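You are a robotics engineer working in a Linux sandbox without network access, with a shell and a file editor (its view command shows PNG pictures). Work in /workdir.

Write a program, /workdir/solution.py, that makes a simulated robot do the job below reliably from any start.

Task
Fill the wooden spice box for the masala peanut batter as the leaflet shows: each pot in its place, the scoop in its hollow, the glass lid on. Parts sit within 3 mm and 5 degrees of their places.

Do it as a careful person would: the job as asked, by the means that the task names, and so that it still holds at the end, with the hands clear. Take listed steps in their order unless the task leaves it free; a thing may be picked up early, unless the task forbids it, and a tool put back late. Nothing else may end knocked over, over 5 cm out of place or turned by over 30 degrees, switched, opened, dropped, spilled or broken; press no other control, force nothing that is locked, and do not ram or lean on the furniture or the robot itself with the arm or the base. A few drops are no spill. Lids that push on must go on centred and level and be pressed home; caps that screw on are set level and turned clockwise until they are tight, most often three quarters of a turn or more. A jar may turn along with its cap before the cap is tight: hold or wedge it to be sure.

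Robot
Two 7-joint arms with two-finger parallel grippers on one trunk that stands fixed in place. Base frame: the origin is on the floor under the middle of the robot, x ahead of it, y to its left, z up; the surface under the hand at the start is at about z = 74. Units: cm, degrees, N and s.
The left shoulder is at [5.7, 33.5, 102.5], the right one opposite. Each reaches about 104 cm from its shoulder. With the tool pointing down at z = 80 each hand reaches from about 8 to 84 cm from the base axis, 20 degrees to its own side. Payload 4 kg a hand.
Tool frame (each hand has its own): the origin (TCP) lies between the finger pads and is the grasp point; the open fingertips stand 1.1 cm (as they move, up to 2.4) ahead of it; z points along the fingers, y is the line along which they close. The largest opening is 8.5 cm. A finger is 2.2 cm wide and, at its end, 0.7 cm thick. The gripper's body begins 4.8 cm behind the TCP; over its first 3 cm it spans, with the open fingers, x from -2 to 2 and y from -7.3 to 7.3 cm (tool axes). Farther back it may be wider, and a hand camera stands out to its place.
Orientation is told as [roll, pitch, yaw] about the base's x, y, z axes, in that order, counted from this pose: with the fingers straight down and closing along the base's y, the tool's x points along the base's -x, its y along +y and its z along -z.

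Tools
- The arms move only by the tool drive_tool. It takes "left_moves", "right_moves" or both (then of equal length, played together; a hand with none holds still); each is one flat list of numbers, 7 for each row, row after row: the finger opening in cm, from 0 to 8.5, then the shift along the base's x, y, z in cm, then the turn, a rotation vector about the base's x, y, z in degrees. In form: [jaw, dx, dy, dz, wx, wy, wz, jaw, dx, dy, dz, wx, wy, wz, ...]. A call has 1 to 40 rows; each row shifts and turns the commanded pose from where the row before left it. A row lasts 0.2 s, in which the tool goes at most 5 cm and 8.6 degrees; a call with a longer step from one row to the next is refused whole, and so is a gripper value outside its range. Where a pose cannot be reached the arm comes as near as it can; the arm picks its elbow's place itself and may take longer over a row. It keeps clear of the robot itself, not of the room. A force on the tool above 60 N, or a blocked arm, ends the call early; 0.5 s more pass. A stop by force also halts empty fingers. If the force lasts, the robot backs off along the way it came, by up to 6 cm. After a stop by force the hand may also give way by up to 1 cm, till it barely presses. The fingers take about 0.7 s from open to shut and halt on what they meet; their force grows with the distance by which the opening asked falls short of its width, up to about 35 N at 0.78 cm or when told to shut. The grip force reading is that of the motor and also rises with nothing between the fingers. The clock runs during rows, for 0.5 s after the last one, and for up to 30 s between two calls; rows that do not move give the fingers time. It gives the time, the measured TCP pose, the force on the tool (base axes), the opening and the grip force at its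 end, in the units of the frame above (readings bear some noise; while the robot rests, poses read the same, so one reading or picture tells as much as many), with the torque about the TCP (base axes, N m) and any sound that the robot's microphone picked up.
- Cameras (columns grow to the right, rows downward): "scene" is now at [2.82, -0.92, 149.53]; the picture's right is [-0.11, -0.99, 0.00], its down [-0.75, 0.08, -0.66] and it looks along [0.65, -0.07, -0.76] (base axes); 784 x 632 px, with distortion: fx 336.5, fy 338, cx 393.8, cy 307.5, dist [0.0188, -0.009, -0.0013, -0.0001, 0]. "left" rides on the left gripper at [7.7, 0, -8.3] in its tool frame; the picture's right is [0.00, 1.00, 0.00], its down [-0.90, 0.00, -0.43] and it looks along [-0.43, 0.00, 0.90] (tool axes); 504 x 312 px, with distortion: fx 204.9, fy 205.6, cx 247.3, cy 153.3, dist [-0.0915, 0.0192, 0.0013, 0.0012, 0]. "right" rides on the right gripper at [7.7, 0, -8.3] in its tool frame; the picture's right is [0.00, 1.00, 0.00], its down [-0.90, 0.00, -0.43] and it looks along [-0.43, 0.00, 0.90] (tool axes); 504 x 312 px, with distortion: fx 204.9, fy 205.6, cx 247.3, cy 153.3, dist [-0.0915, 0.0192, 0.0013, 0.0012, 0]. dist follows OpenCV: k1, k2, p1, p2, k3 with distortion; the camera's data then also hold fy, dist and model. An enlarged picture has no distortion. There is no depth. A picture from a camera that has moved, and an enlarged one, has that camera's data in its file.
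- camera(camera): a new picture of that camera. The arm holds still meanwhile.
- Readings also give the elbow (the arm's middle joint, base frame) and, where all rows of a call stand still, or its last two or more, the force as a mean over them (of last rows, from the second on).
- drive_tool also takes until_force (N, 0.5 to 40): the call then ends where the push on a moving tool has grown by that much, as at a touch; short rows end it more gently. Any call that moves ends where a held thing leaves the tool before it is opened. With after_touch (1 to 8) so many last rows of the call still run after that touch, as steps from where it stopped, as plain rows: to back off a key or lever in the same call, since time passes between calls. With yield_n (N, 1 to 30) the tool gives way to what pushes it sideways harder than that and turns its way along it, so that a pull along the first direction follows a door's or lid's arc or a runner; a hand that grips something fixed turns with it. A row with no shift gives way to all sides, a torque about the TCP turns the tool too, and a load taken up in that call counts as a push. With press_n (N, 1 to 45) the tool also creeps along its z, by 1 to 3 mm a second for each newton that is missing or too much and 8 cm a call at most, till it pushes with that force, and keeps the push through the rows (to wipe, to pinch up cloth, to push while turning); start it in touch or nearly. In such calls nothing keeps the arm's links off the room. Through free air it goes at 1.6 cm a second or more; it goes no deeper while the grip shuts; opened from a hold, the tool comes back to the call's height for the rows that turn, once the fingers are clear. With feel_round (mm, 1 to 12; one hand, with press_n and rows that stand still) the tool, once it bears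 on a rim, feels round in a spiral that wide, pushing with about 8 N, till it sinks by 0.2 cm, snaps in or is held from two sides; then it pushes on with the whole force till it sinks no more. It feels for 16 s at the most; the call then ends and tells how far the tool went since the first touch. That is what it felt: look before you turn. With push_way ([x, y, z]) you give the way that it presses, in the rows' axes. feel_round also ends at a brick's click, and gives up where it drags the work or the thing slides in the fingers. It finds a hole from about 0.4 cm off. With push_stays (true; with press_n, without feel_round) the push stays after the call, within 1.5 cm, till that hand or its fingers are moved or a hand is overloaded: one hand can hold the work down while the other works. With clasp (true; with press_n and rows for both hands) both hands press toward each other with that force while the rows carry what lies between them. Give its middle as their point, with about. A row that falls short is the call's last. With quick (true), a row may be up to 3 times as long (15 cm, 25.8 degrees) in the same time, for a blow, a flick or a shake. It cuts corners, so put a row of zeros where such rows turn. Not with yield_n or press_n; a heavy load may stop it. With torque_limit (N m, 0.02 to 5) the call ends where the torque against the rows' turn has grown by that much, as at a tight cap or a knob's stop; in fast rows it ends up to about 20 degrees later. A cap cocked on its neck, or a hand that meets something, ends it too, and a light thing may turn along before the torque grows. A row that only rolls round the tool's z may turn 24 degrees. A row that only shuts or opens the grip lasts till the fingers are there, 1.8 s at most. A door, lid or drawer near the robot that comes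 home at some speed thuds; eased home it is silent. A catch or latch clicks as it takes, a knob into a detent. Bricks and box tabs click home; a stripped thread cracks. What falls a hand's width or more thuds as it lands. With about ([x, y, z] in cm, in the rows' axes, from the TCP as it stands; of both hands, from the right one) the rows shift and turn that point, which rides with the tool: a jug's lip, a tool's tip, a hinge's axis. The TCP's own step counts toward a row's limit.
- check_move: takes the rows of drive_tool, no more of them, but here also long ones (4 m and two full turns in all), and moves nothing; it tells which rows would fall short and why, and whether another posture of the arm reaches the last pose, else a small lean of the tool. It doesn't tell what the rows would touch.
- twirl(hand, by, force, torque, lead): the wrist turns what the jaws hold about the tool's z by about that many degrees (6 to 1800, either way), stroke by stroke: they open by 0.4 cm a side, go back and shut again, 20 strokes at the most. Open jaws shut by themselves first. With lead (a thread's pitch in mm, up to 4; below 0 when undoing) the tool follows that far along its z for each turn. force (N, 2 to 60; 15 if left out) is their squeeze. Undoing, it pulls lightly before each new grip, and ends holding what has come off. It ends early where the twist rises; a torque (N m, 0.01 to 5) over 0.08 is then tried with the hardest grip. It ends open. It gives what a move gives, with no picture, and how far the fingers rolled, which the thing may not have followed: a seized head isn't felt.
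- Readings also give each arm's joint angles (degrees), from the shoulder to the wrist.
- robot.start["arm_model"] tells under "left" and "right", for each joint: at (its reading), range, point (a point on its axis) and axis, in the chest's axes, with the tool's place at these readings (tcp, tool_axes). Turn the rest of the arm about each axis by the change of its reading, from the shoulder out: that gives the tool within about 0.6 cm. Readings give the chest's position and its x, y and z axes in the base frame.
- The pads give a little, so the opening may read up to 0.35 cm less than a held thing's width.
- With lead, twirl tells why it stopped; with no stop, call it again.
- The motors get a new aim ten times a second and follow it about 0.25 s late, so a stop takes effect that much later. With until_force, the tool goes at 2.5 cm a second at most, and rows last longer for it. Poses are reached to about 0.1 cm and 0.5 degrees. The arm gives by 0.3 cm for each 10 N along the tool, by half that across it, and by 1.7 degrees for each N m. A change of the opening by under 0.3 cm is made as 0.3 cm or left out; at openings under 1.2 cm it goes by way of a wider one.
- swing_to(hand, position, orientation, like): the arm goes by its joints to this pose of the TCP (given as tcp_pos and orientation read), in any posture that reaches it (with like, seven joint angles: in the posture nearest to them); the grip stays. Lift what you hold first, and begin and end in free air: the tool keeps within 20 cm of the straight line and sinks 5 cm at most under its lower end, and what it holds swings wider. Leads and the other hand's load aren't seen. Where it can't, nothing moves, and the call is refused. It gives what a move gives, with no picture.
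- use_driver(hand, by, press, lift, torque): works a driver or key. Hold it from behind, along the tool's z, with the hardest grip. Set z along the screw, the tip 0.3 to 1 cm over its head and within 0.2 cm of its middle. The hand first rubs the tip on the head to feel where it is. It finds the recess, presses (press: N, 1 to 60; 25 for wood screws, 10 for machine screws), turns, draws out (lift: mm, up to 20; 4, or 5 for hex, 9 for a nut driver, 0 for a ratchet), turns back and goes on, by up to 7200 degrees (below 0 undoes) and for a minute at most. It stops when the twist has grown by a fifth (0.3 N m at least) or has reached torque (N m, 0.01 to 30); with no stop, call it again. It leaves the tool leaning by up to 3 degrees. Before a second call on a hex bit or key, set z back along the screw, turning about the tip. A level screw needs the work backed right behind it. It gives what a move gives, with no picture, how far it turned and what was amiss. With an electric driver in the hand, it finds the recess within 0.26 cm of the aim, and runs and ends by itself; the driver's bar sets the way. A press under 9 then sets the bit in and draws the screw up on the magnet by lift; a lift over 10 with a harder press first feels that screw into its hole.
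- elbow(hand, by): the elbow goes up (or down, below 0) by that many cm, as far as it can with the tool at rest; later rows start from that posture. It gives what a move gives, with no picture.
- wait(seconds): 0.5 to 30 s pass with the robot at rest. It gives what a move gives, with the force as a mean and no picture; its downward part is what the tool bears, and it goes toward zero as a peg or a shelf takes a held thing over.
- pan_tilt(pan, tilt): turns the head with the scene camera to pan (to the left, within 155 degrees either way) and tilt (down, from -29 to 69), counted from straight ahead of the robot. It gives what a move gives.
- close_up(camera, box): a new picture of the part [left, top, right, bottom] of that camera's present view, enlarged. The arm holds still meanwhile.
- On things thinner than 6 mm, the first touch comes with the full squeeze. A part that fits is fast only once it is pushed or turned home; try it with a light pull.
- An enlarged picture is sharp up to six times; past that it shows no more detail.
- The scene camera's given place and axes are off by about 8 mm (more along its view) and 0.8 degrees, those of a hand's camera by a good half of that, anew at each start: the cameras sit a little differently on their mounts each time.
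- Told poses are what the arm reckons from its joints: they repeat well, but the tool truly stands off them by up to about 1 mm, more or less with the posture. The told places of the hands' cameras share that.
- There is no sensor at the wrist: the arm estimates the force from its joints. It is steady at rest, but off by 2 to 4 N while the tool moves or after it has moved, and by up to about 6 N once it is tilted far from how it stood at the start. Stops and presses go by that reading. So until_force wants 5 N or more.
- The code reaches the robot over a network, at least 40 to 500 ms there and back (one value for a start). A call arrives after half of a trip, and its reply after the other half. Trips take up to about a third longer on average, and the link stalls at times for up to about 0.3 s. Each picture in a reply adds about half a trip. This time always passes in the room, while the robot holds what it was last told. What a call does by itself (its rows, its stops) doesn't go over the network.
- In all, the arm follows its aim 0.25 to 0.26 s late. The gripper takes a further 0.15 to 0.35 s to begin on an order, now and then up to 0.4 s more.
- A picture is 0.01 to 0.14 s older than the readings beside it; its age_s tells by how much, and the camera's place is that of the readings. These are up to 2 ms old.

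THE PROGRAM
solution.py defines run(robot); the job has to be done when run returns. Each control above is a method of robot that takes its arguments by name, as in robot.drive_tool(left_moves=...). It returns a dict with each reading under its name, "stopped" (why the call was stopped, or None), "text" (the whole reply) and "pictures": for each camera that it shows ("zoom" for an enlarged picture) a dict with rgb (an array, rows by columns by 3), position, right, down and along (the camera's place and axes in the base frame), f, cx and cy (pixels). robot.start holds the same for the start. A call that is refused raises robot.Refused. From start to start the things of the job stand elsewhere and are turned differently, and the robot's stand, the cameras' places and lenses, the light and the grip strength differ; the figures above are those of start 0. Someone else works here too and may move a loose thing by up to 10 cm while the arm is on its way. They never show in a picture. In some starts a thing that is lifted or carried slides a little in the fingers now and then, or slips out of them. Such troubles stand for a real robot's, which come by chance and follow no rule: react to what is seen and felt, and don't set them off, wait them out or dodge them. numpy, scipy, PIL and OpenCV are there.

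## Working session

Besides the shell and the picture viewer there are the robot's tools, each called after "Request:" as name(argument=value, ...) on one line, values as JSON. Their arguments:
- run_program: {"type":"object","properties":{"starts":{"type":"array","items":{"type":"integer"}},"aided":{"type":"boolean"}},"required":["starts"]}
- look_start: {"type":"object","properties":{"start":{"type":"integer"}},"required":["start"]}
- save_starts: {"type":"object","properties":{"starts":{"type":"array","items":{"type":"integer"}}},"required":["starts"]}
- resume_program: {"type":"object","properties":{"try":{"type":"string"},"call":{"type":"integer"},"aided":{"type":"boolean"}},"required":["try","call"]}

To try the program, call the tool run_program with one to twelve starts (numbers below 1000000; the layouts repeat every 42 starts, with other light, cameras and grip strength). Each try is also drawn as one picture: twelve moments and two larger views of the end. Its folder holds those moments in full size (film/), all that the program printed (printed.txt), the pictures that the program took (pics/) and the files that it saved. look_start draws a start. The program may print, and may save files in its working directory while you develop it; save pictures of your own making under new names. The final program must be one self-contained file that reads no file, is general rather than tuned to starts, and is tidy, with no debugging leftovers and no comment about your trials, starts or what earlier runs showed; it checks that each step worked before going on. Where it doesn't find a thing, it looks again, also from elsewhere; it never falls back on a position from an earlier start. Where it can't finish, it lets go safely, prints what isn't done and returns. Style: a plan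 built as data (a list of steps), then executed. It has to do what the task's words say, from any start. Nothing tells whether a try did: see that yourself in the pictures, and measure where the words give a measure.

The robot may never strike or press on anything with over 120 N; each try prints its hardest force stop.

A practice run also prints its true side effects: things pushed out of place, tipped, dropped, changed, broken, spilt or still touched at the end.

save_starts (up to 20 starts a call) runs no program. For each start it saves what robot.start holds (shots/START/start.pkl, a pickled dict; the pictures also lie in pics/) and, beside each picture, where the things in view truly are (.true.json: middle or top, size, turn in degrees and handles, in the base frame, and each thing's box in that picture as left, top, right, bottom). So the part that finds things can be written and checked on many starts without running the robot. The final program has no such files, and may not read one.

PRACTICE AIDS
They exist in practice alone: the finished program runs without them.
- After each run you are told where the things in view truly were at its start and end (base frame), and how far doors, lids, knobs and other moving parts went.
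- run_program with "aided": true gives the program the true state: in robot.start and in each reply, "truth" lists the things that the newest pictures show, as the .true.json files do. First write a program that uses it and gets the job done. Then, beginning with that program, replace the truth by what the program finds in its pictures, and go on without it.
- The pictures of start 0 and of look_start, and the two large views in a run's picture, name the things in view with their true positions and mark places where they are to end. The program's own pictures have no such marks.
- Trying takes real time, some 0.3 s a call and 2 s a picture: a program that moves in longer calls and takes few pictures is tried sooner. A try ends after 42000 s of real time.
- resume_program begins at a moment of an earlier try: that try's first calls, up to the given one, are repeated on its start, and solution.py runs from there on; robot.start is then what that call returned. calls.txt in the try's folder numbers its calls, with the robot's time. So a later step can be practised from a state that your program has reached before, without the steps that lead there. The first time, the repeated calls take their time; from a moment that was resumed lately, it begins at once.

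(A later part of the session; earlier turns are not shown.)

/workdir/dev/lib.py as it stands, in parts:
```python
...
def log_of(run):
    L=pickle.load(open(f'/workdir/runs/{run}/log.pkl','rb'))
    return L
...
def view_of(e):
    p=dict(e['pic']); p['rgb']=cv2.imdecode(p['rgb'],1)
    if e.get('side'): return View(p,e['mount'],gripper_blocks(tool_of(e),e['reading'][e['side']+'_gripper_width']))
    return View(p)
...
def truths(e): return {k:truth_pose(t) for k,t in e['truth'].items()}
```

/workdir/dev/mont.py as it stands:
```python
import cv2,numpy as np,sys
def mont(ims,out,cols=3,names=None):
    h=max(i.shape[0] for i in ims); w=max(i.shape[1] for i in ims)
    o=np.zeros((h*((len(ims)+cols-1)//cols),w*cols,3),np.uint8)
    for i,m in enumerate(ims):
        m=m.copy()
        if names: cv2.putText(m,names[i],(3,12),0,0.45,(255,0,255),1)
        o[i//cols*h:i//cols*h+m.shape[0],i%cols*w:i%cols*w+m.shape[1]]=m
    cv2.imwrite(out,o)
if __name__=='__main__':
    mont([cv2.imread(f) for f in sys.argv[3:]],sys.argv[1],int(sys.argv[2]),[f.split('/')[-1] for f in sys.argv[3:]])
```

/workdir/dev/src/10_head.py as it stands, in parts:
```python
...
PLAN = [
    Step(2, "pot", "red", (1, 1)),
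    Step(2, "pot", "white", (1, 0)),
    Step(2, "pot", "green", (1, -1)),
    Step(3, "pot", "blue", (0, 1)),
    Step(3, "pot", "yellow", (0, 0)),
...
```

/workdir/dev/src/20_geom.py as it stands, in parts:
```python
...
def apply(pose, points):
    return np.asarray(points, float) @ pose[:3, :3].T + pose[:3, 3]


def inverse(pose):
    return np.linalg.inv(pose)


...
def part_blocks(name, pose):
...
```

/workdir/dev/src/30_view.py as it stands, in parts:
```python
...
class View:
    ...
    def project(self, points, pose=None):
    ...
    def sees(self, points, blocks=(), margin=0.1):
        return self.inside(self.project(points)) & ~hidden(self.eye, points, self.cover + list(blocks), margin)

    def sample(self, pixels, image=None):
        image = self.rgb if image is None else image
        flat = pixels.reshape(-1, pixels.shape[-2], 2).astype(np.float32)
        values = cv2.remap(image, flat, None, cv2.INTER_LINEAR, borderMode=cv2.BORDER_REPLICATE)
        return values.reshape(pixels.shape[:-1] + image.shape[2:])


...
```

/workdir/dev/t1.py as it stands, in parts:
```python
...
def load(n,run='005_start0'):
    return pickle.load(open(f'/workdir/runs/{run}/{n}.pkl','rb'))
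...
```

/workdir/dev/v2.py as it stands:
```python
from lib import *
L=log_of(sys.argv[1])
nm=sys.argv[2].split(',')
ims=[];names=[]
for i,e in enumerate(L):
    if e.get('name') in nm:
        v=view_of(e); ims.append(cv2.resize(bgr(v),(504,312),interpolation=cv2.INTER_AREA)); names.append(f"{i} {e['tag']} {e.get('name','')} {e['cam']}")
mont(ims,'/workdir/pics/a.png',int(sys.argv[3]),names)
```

View /workdir/pics/a.png

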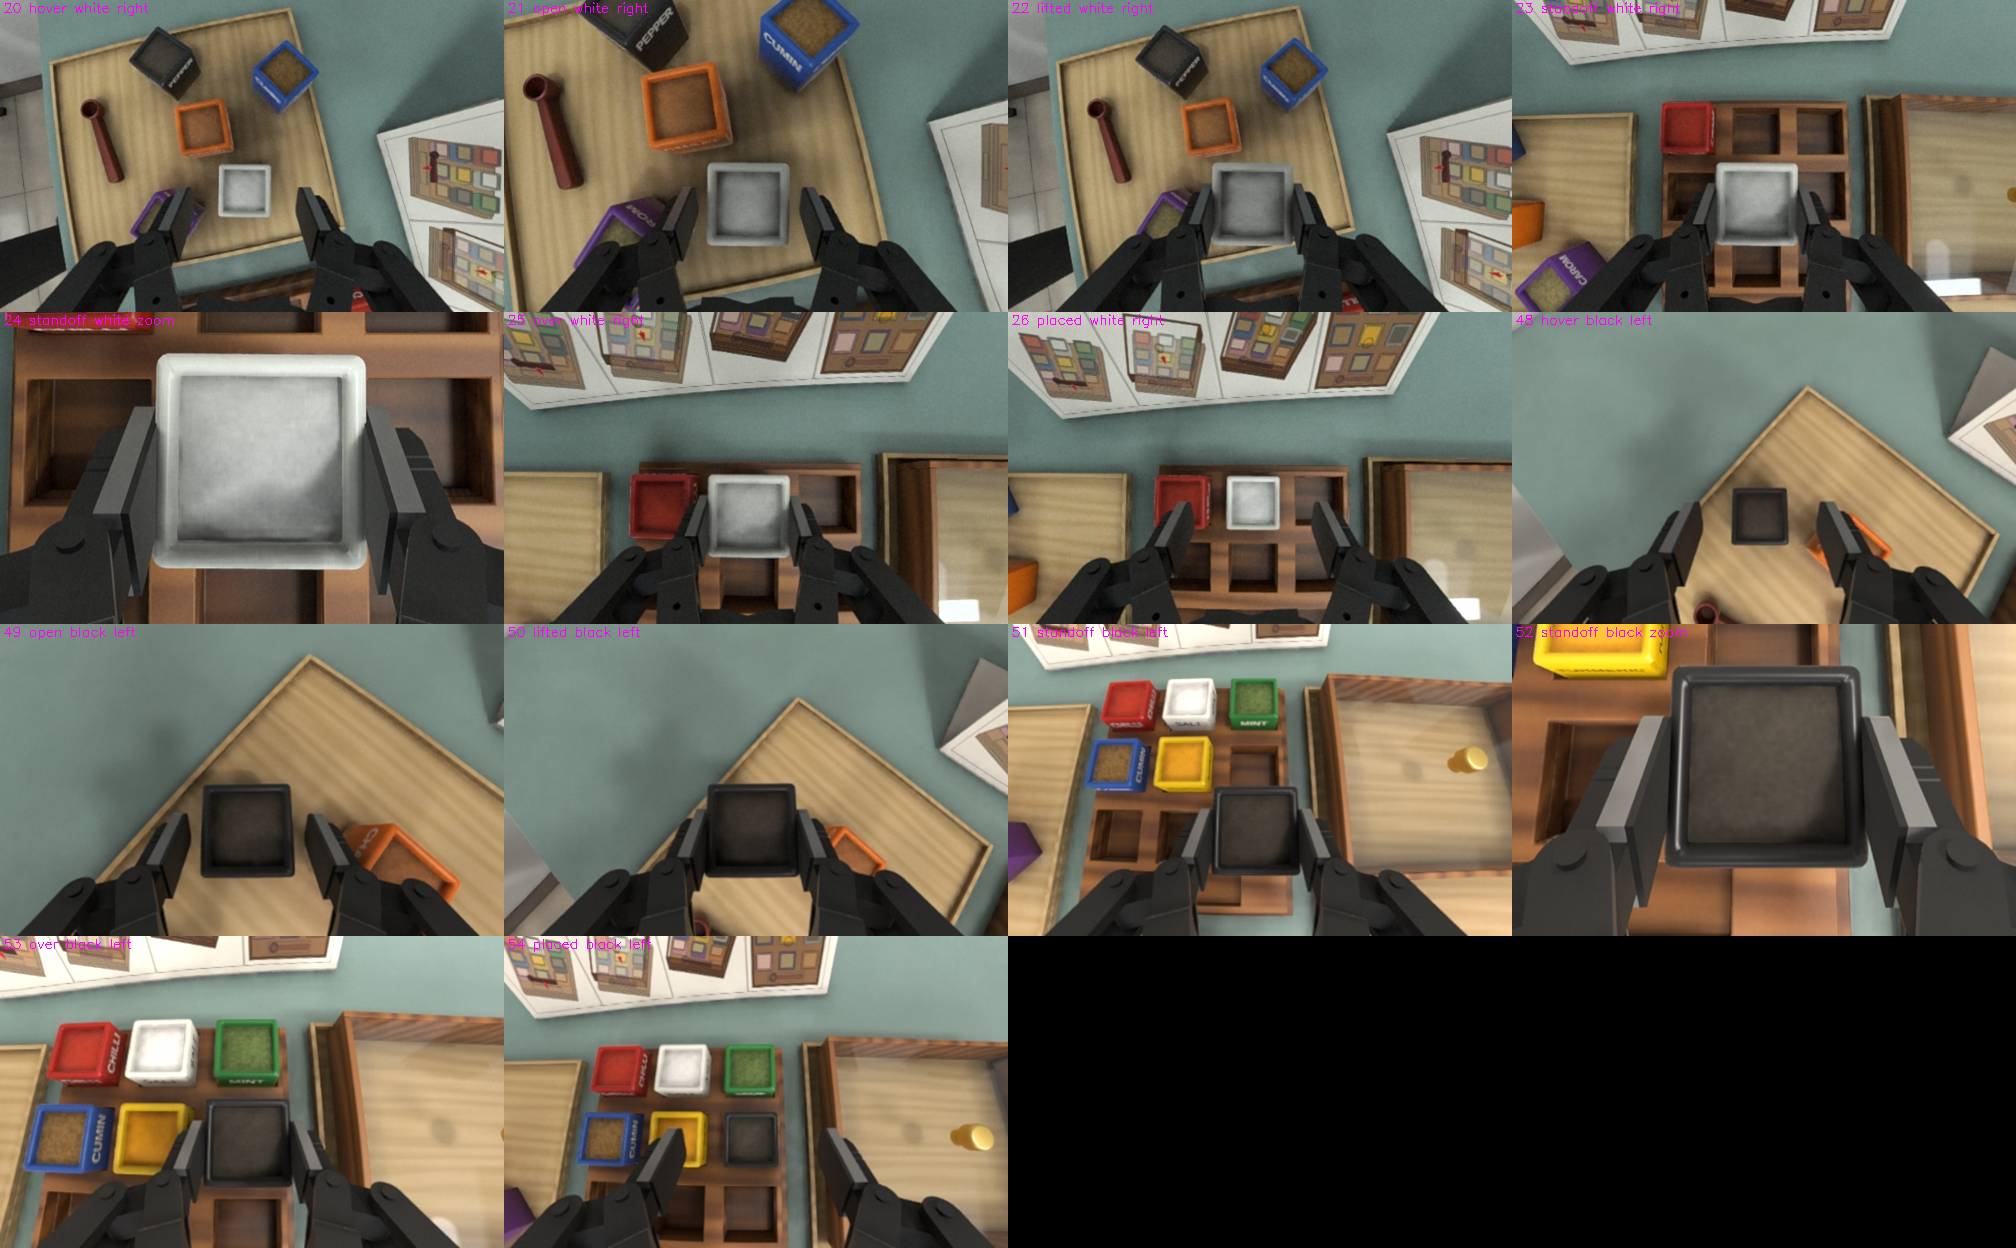

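```bash
cd /workdir/dev; cat > c2.py <<'E'
from lib import *
POTS=[s.name for s in PLAN[:9]]
rng=np.random.default_rng(0)
rows=[]
for run in ['006_start8']+[f'007_start{s}' for s in (0,1,3,4,9,10)]:
    L=log_of(run)
    for i,e in enumerate(L):
        if e['tag'] not in('hover','cal','open','placed','standoff') or e['cam'] not in('left','right'): continue
        v=view_of(e); T=truths(e)
        B={n:part_blocks(n,T[n]) for n in T if 'tray' not in n}
        def add(cls,own,pts):
            bl=[b for n in B if n!=own for b in B[n]]
            ok=v.sees(pts,bl,.5)
            if ok.sum()>3:
                c=v.sample(v.project(pts[ok])[None])[0]
                rows.append((run,e['cam'],i,cls,c))
        P=np.c_[rng.uniform(50,84,400),rng.uniform(-70,60,400),np.full(400,74.)]
        for n in T:
            if 'tray' in n:
                q=apply(inverse(T[n]),P); P=P[np.abs(q[:,:2]).max(1)>17.5]
                add('tray',None,apply(T[n],np.c_[rng.uniform(-12,12,(100,2)),np.full(100,.8)])) if 'lid' not in n else 0
        add('table',None,P)
        for n in POTS:
            if n not in T or e['truth'][n]['tilt']>2: continue
            t=np.linspace(-2.1,2.1,8)
            ring=np.vstack([np.c_[t,t*0+s*2.12,t*0+5] for s in(-1,1)]+[np.c_[t*0+s*2.12,t,t*0+5] for s in(-1,1)])
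            add(n,n,apply(T[n],ring))
            add(n+'_in',n,apply(T[n],np.c_[rng.uniform(-1,1,(20,2)),np.full(20,5)]))
            eye=apply(inverse(T[n]),v.eye)
            for ax in(0,1):
                if abs(eye[ax])>8:
                    p=np.c_[rng.uniform(-2,2,(20,2)),rng.uniform(2.8 if T[n][2,3]>74.5 and T[n][2,3]<74.7 else .4,4.7,20)]; p[:,ax]=2.4*np.sign(eye[ax]); add(n+'_side',n,apply(T[n],p))
        if 'scoop' in T: add('scoop','scoop',apply(T['scoop'],np.c_[np.linspace(-2,4.6,20),np.zeros(20),np.full(20,.9)]))
        if 'box' in T: add('box','box',apply(T['box'],np.array([(x,y,3.2) for x in(-7.8,-1.6,5.2) for y in np.linspace(-9,9,10)])))
        if 'lid' in T:
            add('knob','lid',apply(T['lid'],np.c_[rng.uniform(-.5,.5,(20,2)),np.full(20,6.5)]))
            add('lidrim','lid',apply(T['lid'],np.array([(x,y,4.3) for x in(-12.02,12.02) for y in np.linspace(-9,9,10)])))
pickle.dump(rows,open('C.pkl','wb'))
import collections
D=collections.defaultdict(list)
for run,cam,i,cls,c in rows:
    if cls=='table': D[run,cam].append(np.median(c,0))
for k,v in D.items():
    v=np.array(v); r=np.log(v[:,[0,2]]/v[:,[1]])
    print(k,len(v),np.median(v,0).round(),np.percentile(v[:,1],[5,95]).round(),np.median(r,0).round(3),np.percentile(r,[10,90],axis=0).round(3).T.tolist())
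E
python c2.py
```

```text
('006_start8', 'left') 16 [109. 130. 127.] [114. 169.] [-0.162 -0.019] [[-0.17, -0.129], [-0.026, -0.013]]
('006_start8', 'right') 16 [123. 134. 131.] [112. 153.] [-0.091 -0.023] [[-0.1, -0.076], [-0.031, -0.018]]
('007_start0', 'left') 16 [125. 139. 131.] [119. 176.] [-0.123 -0.061] [[-0.141, -0.1], [-0.067, -0.057]]
('007_start0', 'right') 11 [115. 139. 133.] [114. 158.] [-0.185 -0.044] [[-0.197, -0.164], [-0.052, -0.031]]
('007_start1', 'left') 13 [121. 140. 134.] [ 94. 158.] [-0.151 -0.048] [[-0.16, -0.12], [-0.059, -0.041]]
('007_start1', 'right') 17 [118. 144. 140.] [112. 186.] [-0.182 -0.041] [[-0.196, -0.151], [-0.051, -0.029]]
('007_start3', 'left') 14 [115. 125. 122.] [ 85. 152.] [-0.076 -0.035] [[-0.113, -0.043], [-0.044, -0.019]]
('007_start3', 'right') 19 [123. 133. 123.] [103. 160.] [-0.06  -0.068] [[-0.082, -0.034], [-0.079, -0.06]]
('007_start4', 'left') 12 [ 97. 112. 106.] [ 96. 132.] [-0.152 -0.05 ] [[-0.164, -0.137], [-0.053, -0.041]]
('007_start4', 'right') 21 [100. 121. 117.] [ 90. 153.] [-0.165 -0.031] [[-0.185, -0.147], [-0.046, -0.013]]
('007_start9', 'left') 5 [ 95. 108. 109.] [106. 113.] [-0.149  0.01 ] [[-0.156, -0.13], [0.003, 0.014]]
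('007_start9', 'right') 26 [135. 152. 153.] [131. 190.] [-0.115  0.007] [[-0.132, -0.072], [-0.036, 0.015]]
('007_start10', 'left') 5 [123. 143. 132.] [137. 169.] [-0.157 -0.081] [[-0.163, -0.131], [-0.087, -0.077]]
('007_start10', 'right') 3 [120. 137. 124.] [117. 150.] [-0.136 -0.1  ] [[-0.146, -0.13], [-0.101, -0.095]]
```

```bash
cd /workdir/dev; cat > c3.py <<'E'
import pickle,numpy as np,collections,cv2
rows=pickle.load(open('C.pkl','rb'))
Tb=collections.defaultdict(list); Ti={}
for run,cam,i,cls,c in rows:
    if cls=='table': Tb[run,cam].append(np.median(c,0)); Ti[run,i]=np.median(c,0)
Tb={k:np.median(v,0) for k,v in Tb.items()}
D=collections.defaultdict(list)
for run,cam,i,cls,c in rows:
    t=Tb[run,cam]; c=c/t*np.array([112,130,125])
    D[cls].append(c)
img=np.full((1000,1000,3),40,np.uint8); img2=np.full((700,1000,3),40,np.uint8)
for cls in sorted(D):
    c=np.vstack(D[cls]); s=c.sum(1)+1e-6
    hsv=cv2.cvtColor(np.clip(c/255,0,1).astype(np.float32)[None],cv2.COLOR_RGB2HSV)[0]
    h=hsv[:,0]; m=np.degrees(np.angle(np.exp(1j*np.radians(h)).mean())); h=(h-m+180)%360-180+m
    print(f'{cls:12s}',len(c),np.median(c,0).round(),'H',np.percentile(h,[5,25,50,75,95]).round(),'S',np.percentile(hsv[:,1],[5,25,50,75,95]).round(2),'V',np.percentile(hsv[:,2],[5,25,50,75,95]).round(2))
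    if cls.endswith('_in'): continue
    k=np.random.default_rng(0).permutation(len(c))[:600]
    col=np.median(c,0); col=(col*min(255/col.max(),2))[::-1].tolist()
    for a,hh,v in zip(hsv[k,1],hsv[k,0],hsv[k,2]):
        cv2.circle(img,(int(500+490*a*np.cos(np.radians(hh))),int(500-490*a*np.sin(np.radians(hh)))),1,col,-1)
        hh=(hh+40)%360
        if hh<110 and a>.2: cv2.circle(img2,(int(hh*9),int(700-a*700)),1,col,-1)
cv2.imwrite('/workdir/pics/a.png',np.vstack([img,img2]))
E
python c3.py
```

```text
black        3069 [47. 46. 44.] H [-67.   5.  27.  38. 146.] S [0.01 0.03 0.05 0.1  0.27] V [0.12 0.16 0.19 0.24 0.37]
black_in     1974 [64. 59. 51.] H [26. 30. 33. 36. 41.] S [0.12 0.18 0.2  0.22 0.25] V [0.18 0.22 0.25 0.28 0.32]
black_side   1689 [49. 43. 35.] H [12. 28. 33. 37. 55.] S [0.05 0.13 0.25 0.39 0.59] V [0.09 0.13 0.19 0.29 0.53]
blue         3235 [ 51.  71. 118.] H [-139. -138. -137. -136. -107.] S [0.26 0.51 0.6  0.64 0.68] V [0.31 0.4  0.47 0.54 0.64]
blue_in      2042 [103.  79.  49.] H [31. 32. 33. 34. 35.] S [0.39 0.53 0.54 0.55 0.57] V [0.29 0.35 0.41 0.45 0.52]
blue_side    1719 [49. 60. 88.] H [-139. -136. -133. -124.  -22.] S [0.07 0.21 0.41 0.58 0.66] V [0.19 0.28 0.35 0.42 0.58]
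box          2879 [116.  80.  55.] H [19. 22. 24. 25. 26.] S [0.33 0.46 0.53 0.57 0.62] V [0.24 0.37 0.46 0.53 0.63]
green        2998 [ 58. 105.  60.] H [ 93. 120. 125. 126. 129.] S [0.29 0.41 0.47 0.51 0.55] V [0.26 0.36 0.41 0.46 0.55]
green_in     2000 [84. 99. 57.] H [79. 81. 82. 84. 87.] S [0.31 0.42 0.43 0.44 0.46] V [0.25 0.34 0.39 0.43 0.48]
green_side   1715 [47. 70. 43.] H [ 41.  87. 107. 120. 131.] S [0.13 0.24 0.42 0.52 0.6 ] V [0.14 0.21 0.28 0.36 0.52]
knob         1264 [185. 157.  86.] H [35. 42. 43. 45. 53.] S [0.33 0.51 0.54 0.56 0.68] V [0.44 0.59 0.73 0.83 0.92]
lidrim       1398 [144. 103.  70.] H [22. 25. 26. 27. 33.] S [0.33 0.46 0.52 0.56 0.65] V [0.3  0.49 0.57 0.62 0.7 ]
orange       3049 [175.  93.  39.] H [20. 22. 23. 24. 26.] S [0.51 0.71 0.78 0.81 0.85] V [0.46 0.6  0.69 0.77 0.91]
orange_in    2007 [137.  89.  54.] H [24. 25. 26. 26. 28.] S [0.56 0.58 0.6  0.61 0.63] V [0.4  0.48 0.54 0.58 0.66]
orange_side  2050 [142.  68.  20.] H [18. 22. 23. 24. 25.] S [0.36 0.67 0.85 0.9  0.92] V [0.29 0.42 0.56 0.67 0.8 ]
pink         2664 [177. 110. 128.] H [-21. -19. -17. -14.   1.] S [0.29 0.35 0.38 0.41 0.44] V [0.48 0.6  0.7  0.77 0.87]
pink_in      1706 [171. 134. 126.] H [ 5.  8.  9. 10. 12.] S [0.23 0.25 0.26 0.28 0.3 ] V [0.46 0.57 0.67 0.74 0.83]
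pink_side    1303 [96. 56. 62.] H [-21. -17. -13.  -5.  20.] S [0.26 0.42 0.45 0.48 0.53] V [0.22 0.3  0.38 0.49 0.71]
purple       2571 [ 90.  58. 108.] H [-89. -86. -84. -81. -48.] S [0.25 0.41 0.49 0.52 0.56] V [0.28 0.37 0.43 0.5  0.58]
purple_in    1626 [117. 103.  71.] H [39. 41. 42. 44. 46.] S [0.31 0.38 0.4  0.41 0.43] V [0.3  0.39 0.46 0.51 0.58]
purple_side  1477 [69. 44. 75.] H [-126.  -82.  -74.  -60.   -7.] S [0.1  0.26 0.38 0.49 0.57] V [0.14 0.22 0.31 0.39 0.54]
red          4449 [139.  45.  38.] H [2. 3. 4. 4. 9.] S [0.49 0.68 0.73 0.76 0.79] V [0.37 0.49 0.54 0.61 0.7 ]
red_in       2837 [141.  47.  35.] H [5. 6. 7. 7. 8.] S [0.71 0.74 0.75 0.77 0.79] V [0.41 0.5  0.55 0.61 0.7 ]
red_side     2380 [101.  43.  36.] H [ 3.  5.  6.  9. 16.] S [0.28 0.43 0.62 0.77 0.85] V [0.22 0.31 0.4  0.48 0.61]
scoop        1301 [89. 46. 39.] H [ 6.  9. 10. 11. 15.] S [0.41 0.52 0.57 0.59 0.66] V [0.14 0.25 0.35 0.41 0.47]
table        3088 [111. 129. 124.] H [149. 159. 163. 166. 170.] S [0.09 0.12 0.14 0.15 0.17] V [0.35 0.44 0.51 0.57 0.66]
tray         7445 [160. 134.  95.] H [32. 34. 36. 37. 39.] S [0.36 0.38 0.4  0.42 0.45] V [0.47 0.57 0.63 0.68 0.77]
white        4174 [190. 186. 177.] H [29. 35. 41. 53. 91.] S [0.03 0.04 0.06 0.08 0.13] V [0.51 0.66 0.74 0.82 0.93]
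white_in     2639 [198. 195. 189.] H [ 19.  29.  39.  51. 127.] S [0.01 0.03 0.04 0.05 0.07] V [0.56 0.7  0.78 0.84 0.94]
white_side   1800 [139. 131. 121.] H [24. 32. 36. 42. 57.] S [0.04 0.08 0.12 0.17 0.32] V [0.3  0.42 0.55 0.65 0.8 ]
yellow       2984 [183. 151.  41.] H [42. 45. 46. 47. 50.] S [0.59 0.71 0.78 0.83 0.87] V [0.49 0.64 0.72 0.8  0.89]
yellow_in    1859 [187. 129.  31.] H [34. 37. 38. 38. 40.] S [0.68 0.82 0.84 0.85 0.87] V [0.51 0.64 0.73 0.81 0.9 ]
yellow_side  666 [107.  83.  11.] H [41. 44. 46. 48. 50.] S [0.47 0.87 0.91 0.95 0.99] V [0.26 0.33 0.42 0.56 0.75]
```

View /workdir/pics/a.png

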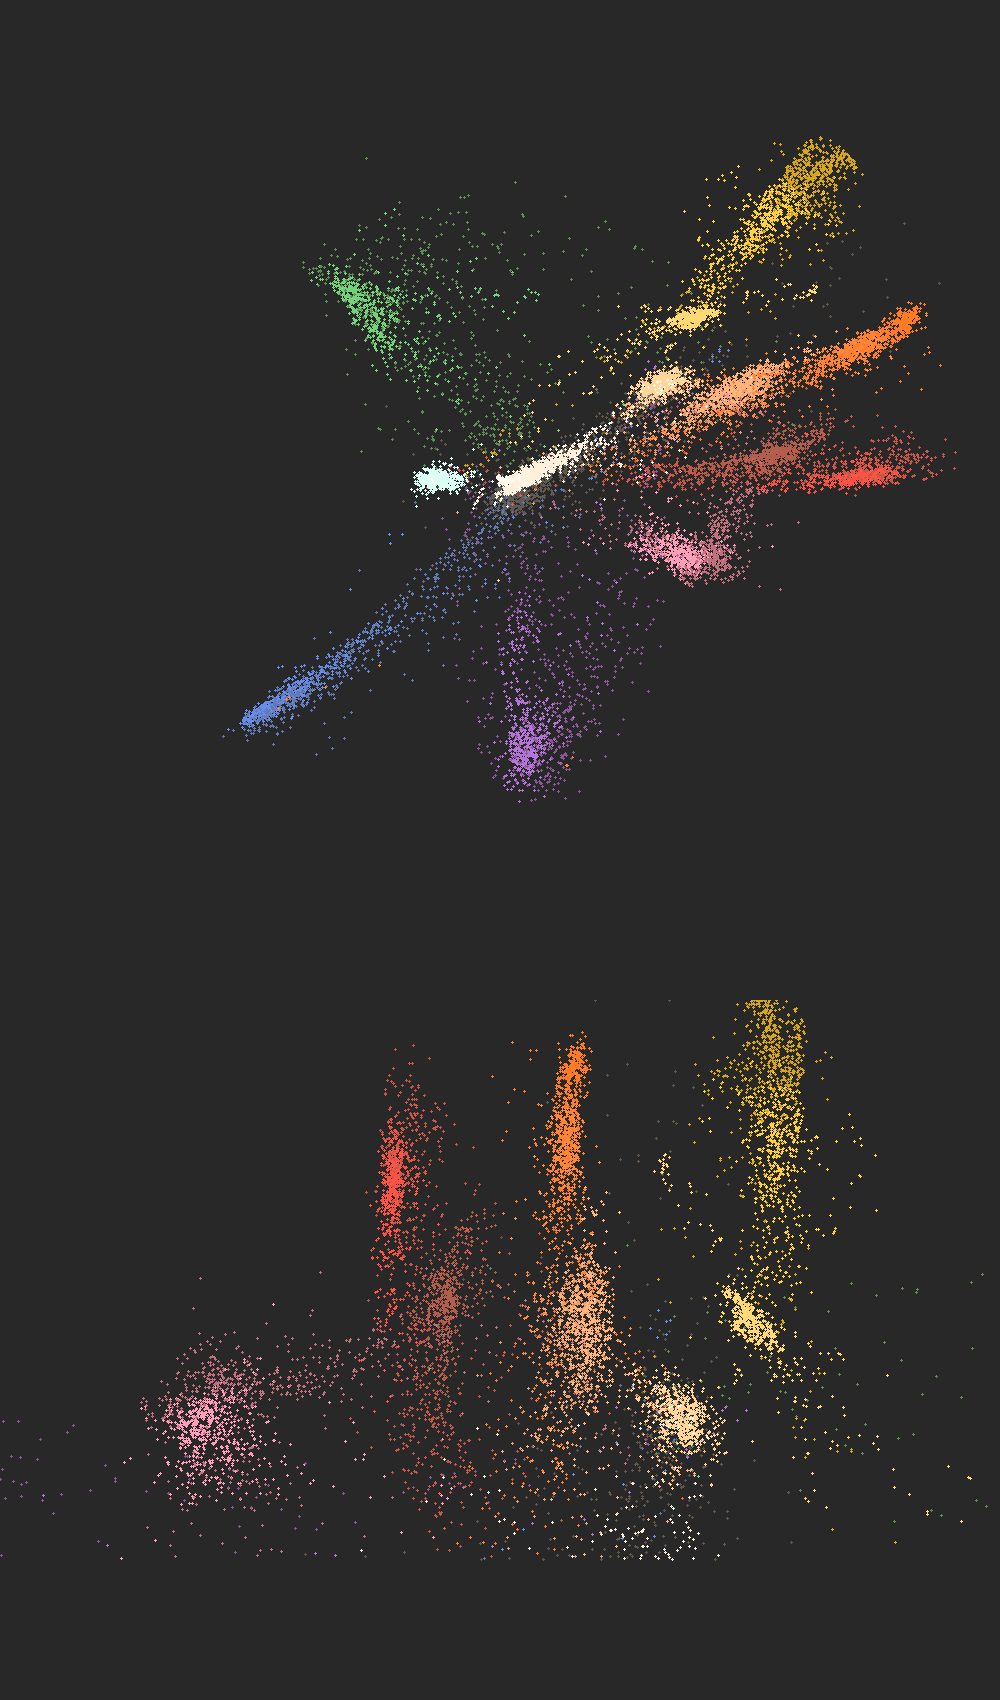

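```bash
cd /workdir/dev; python v2.py 007_start0 scoop,lid 4
```

```text
(no output)
```

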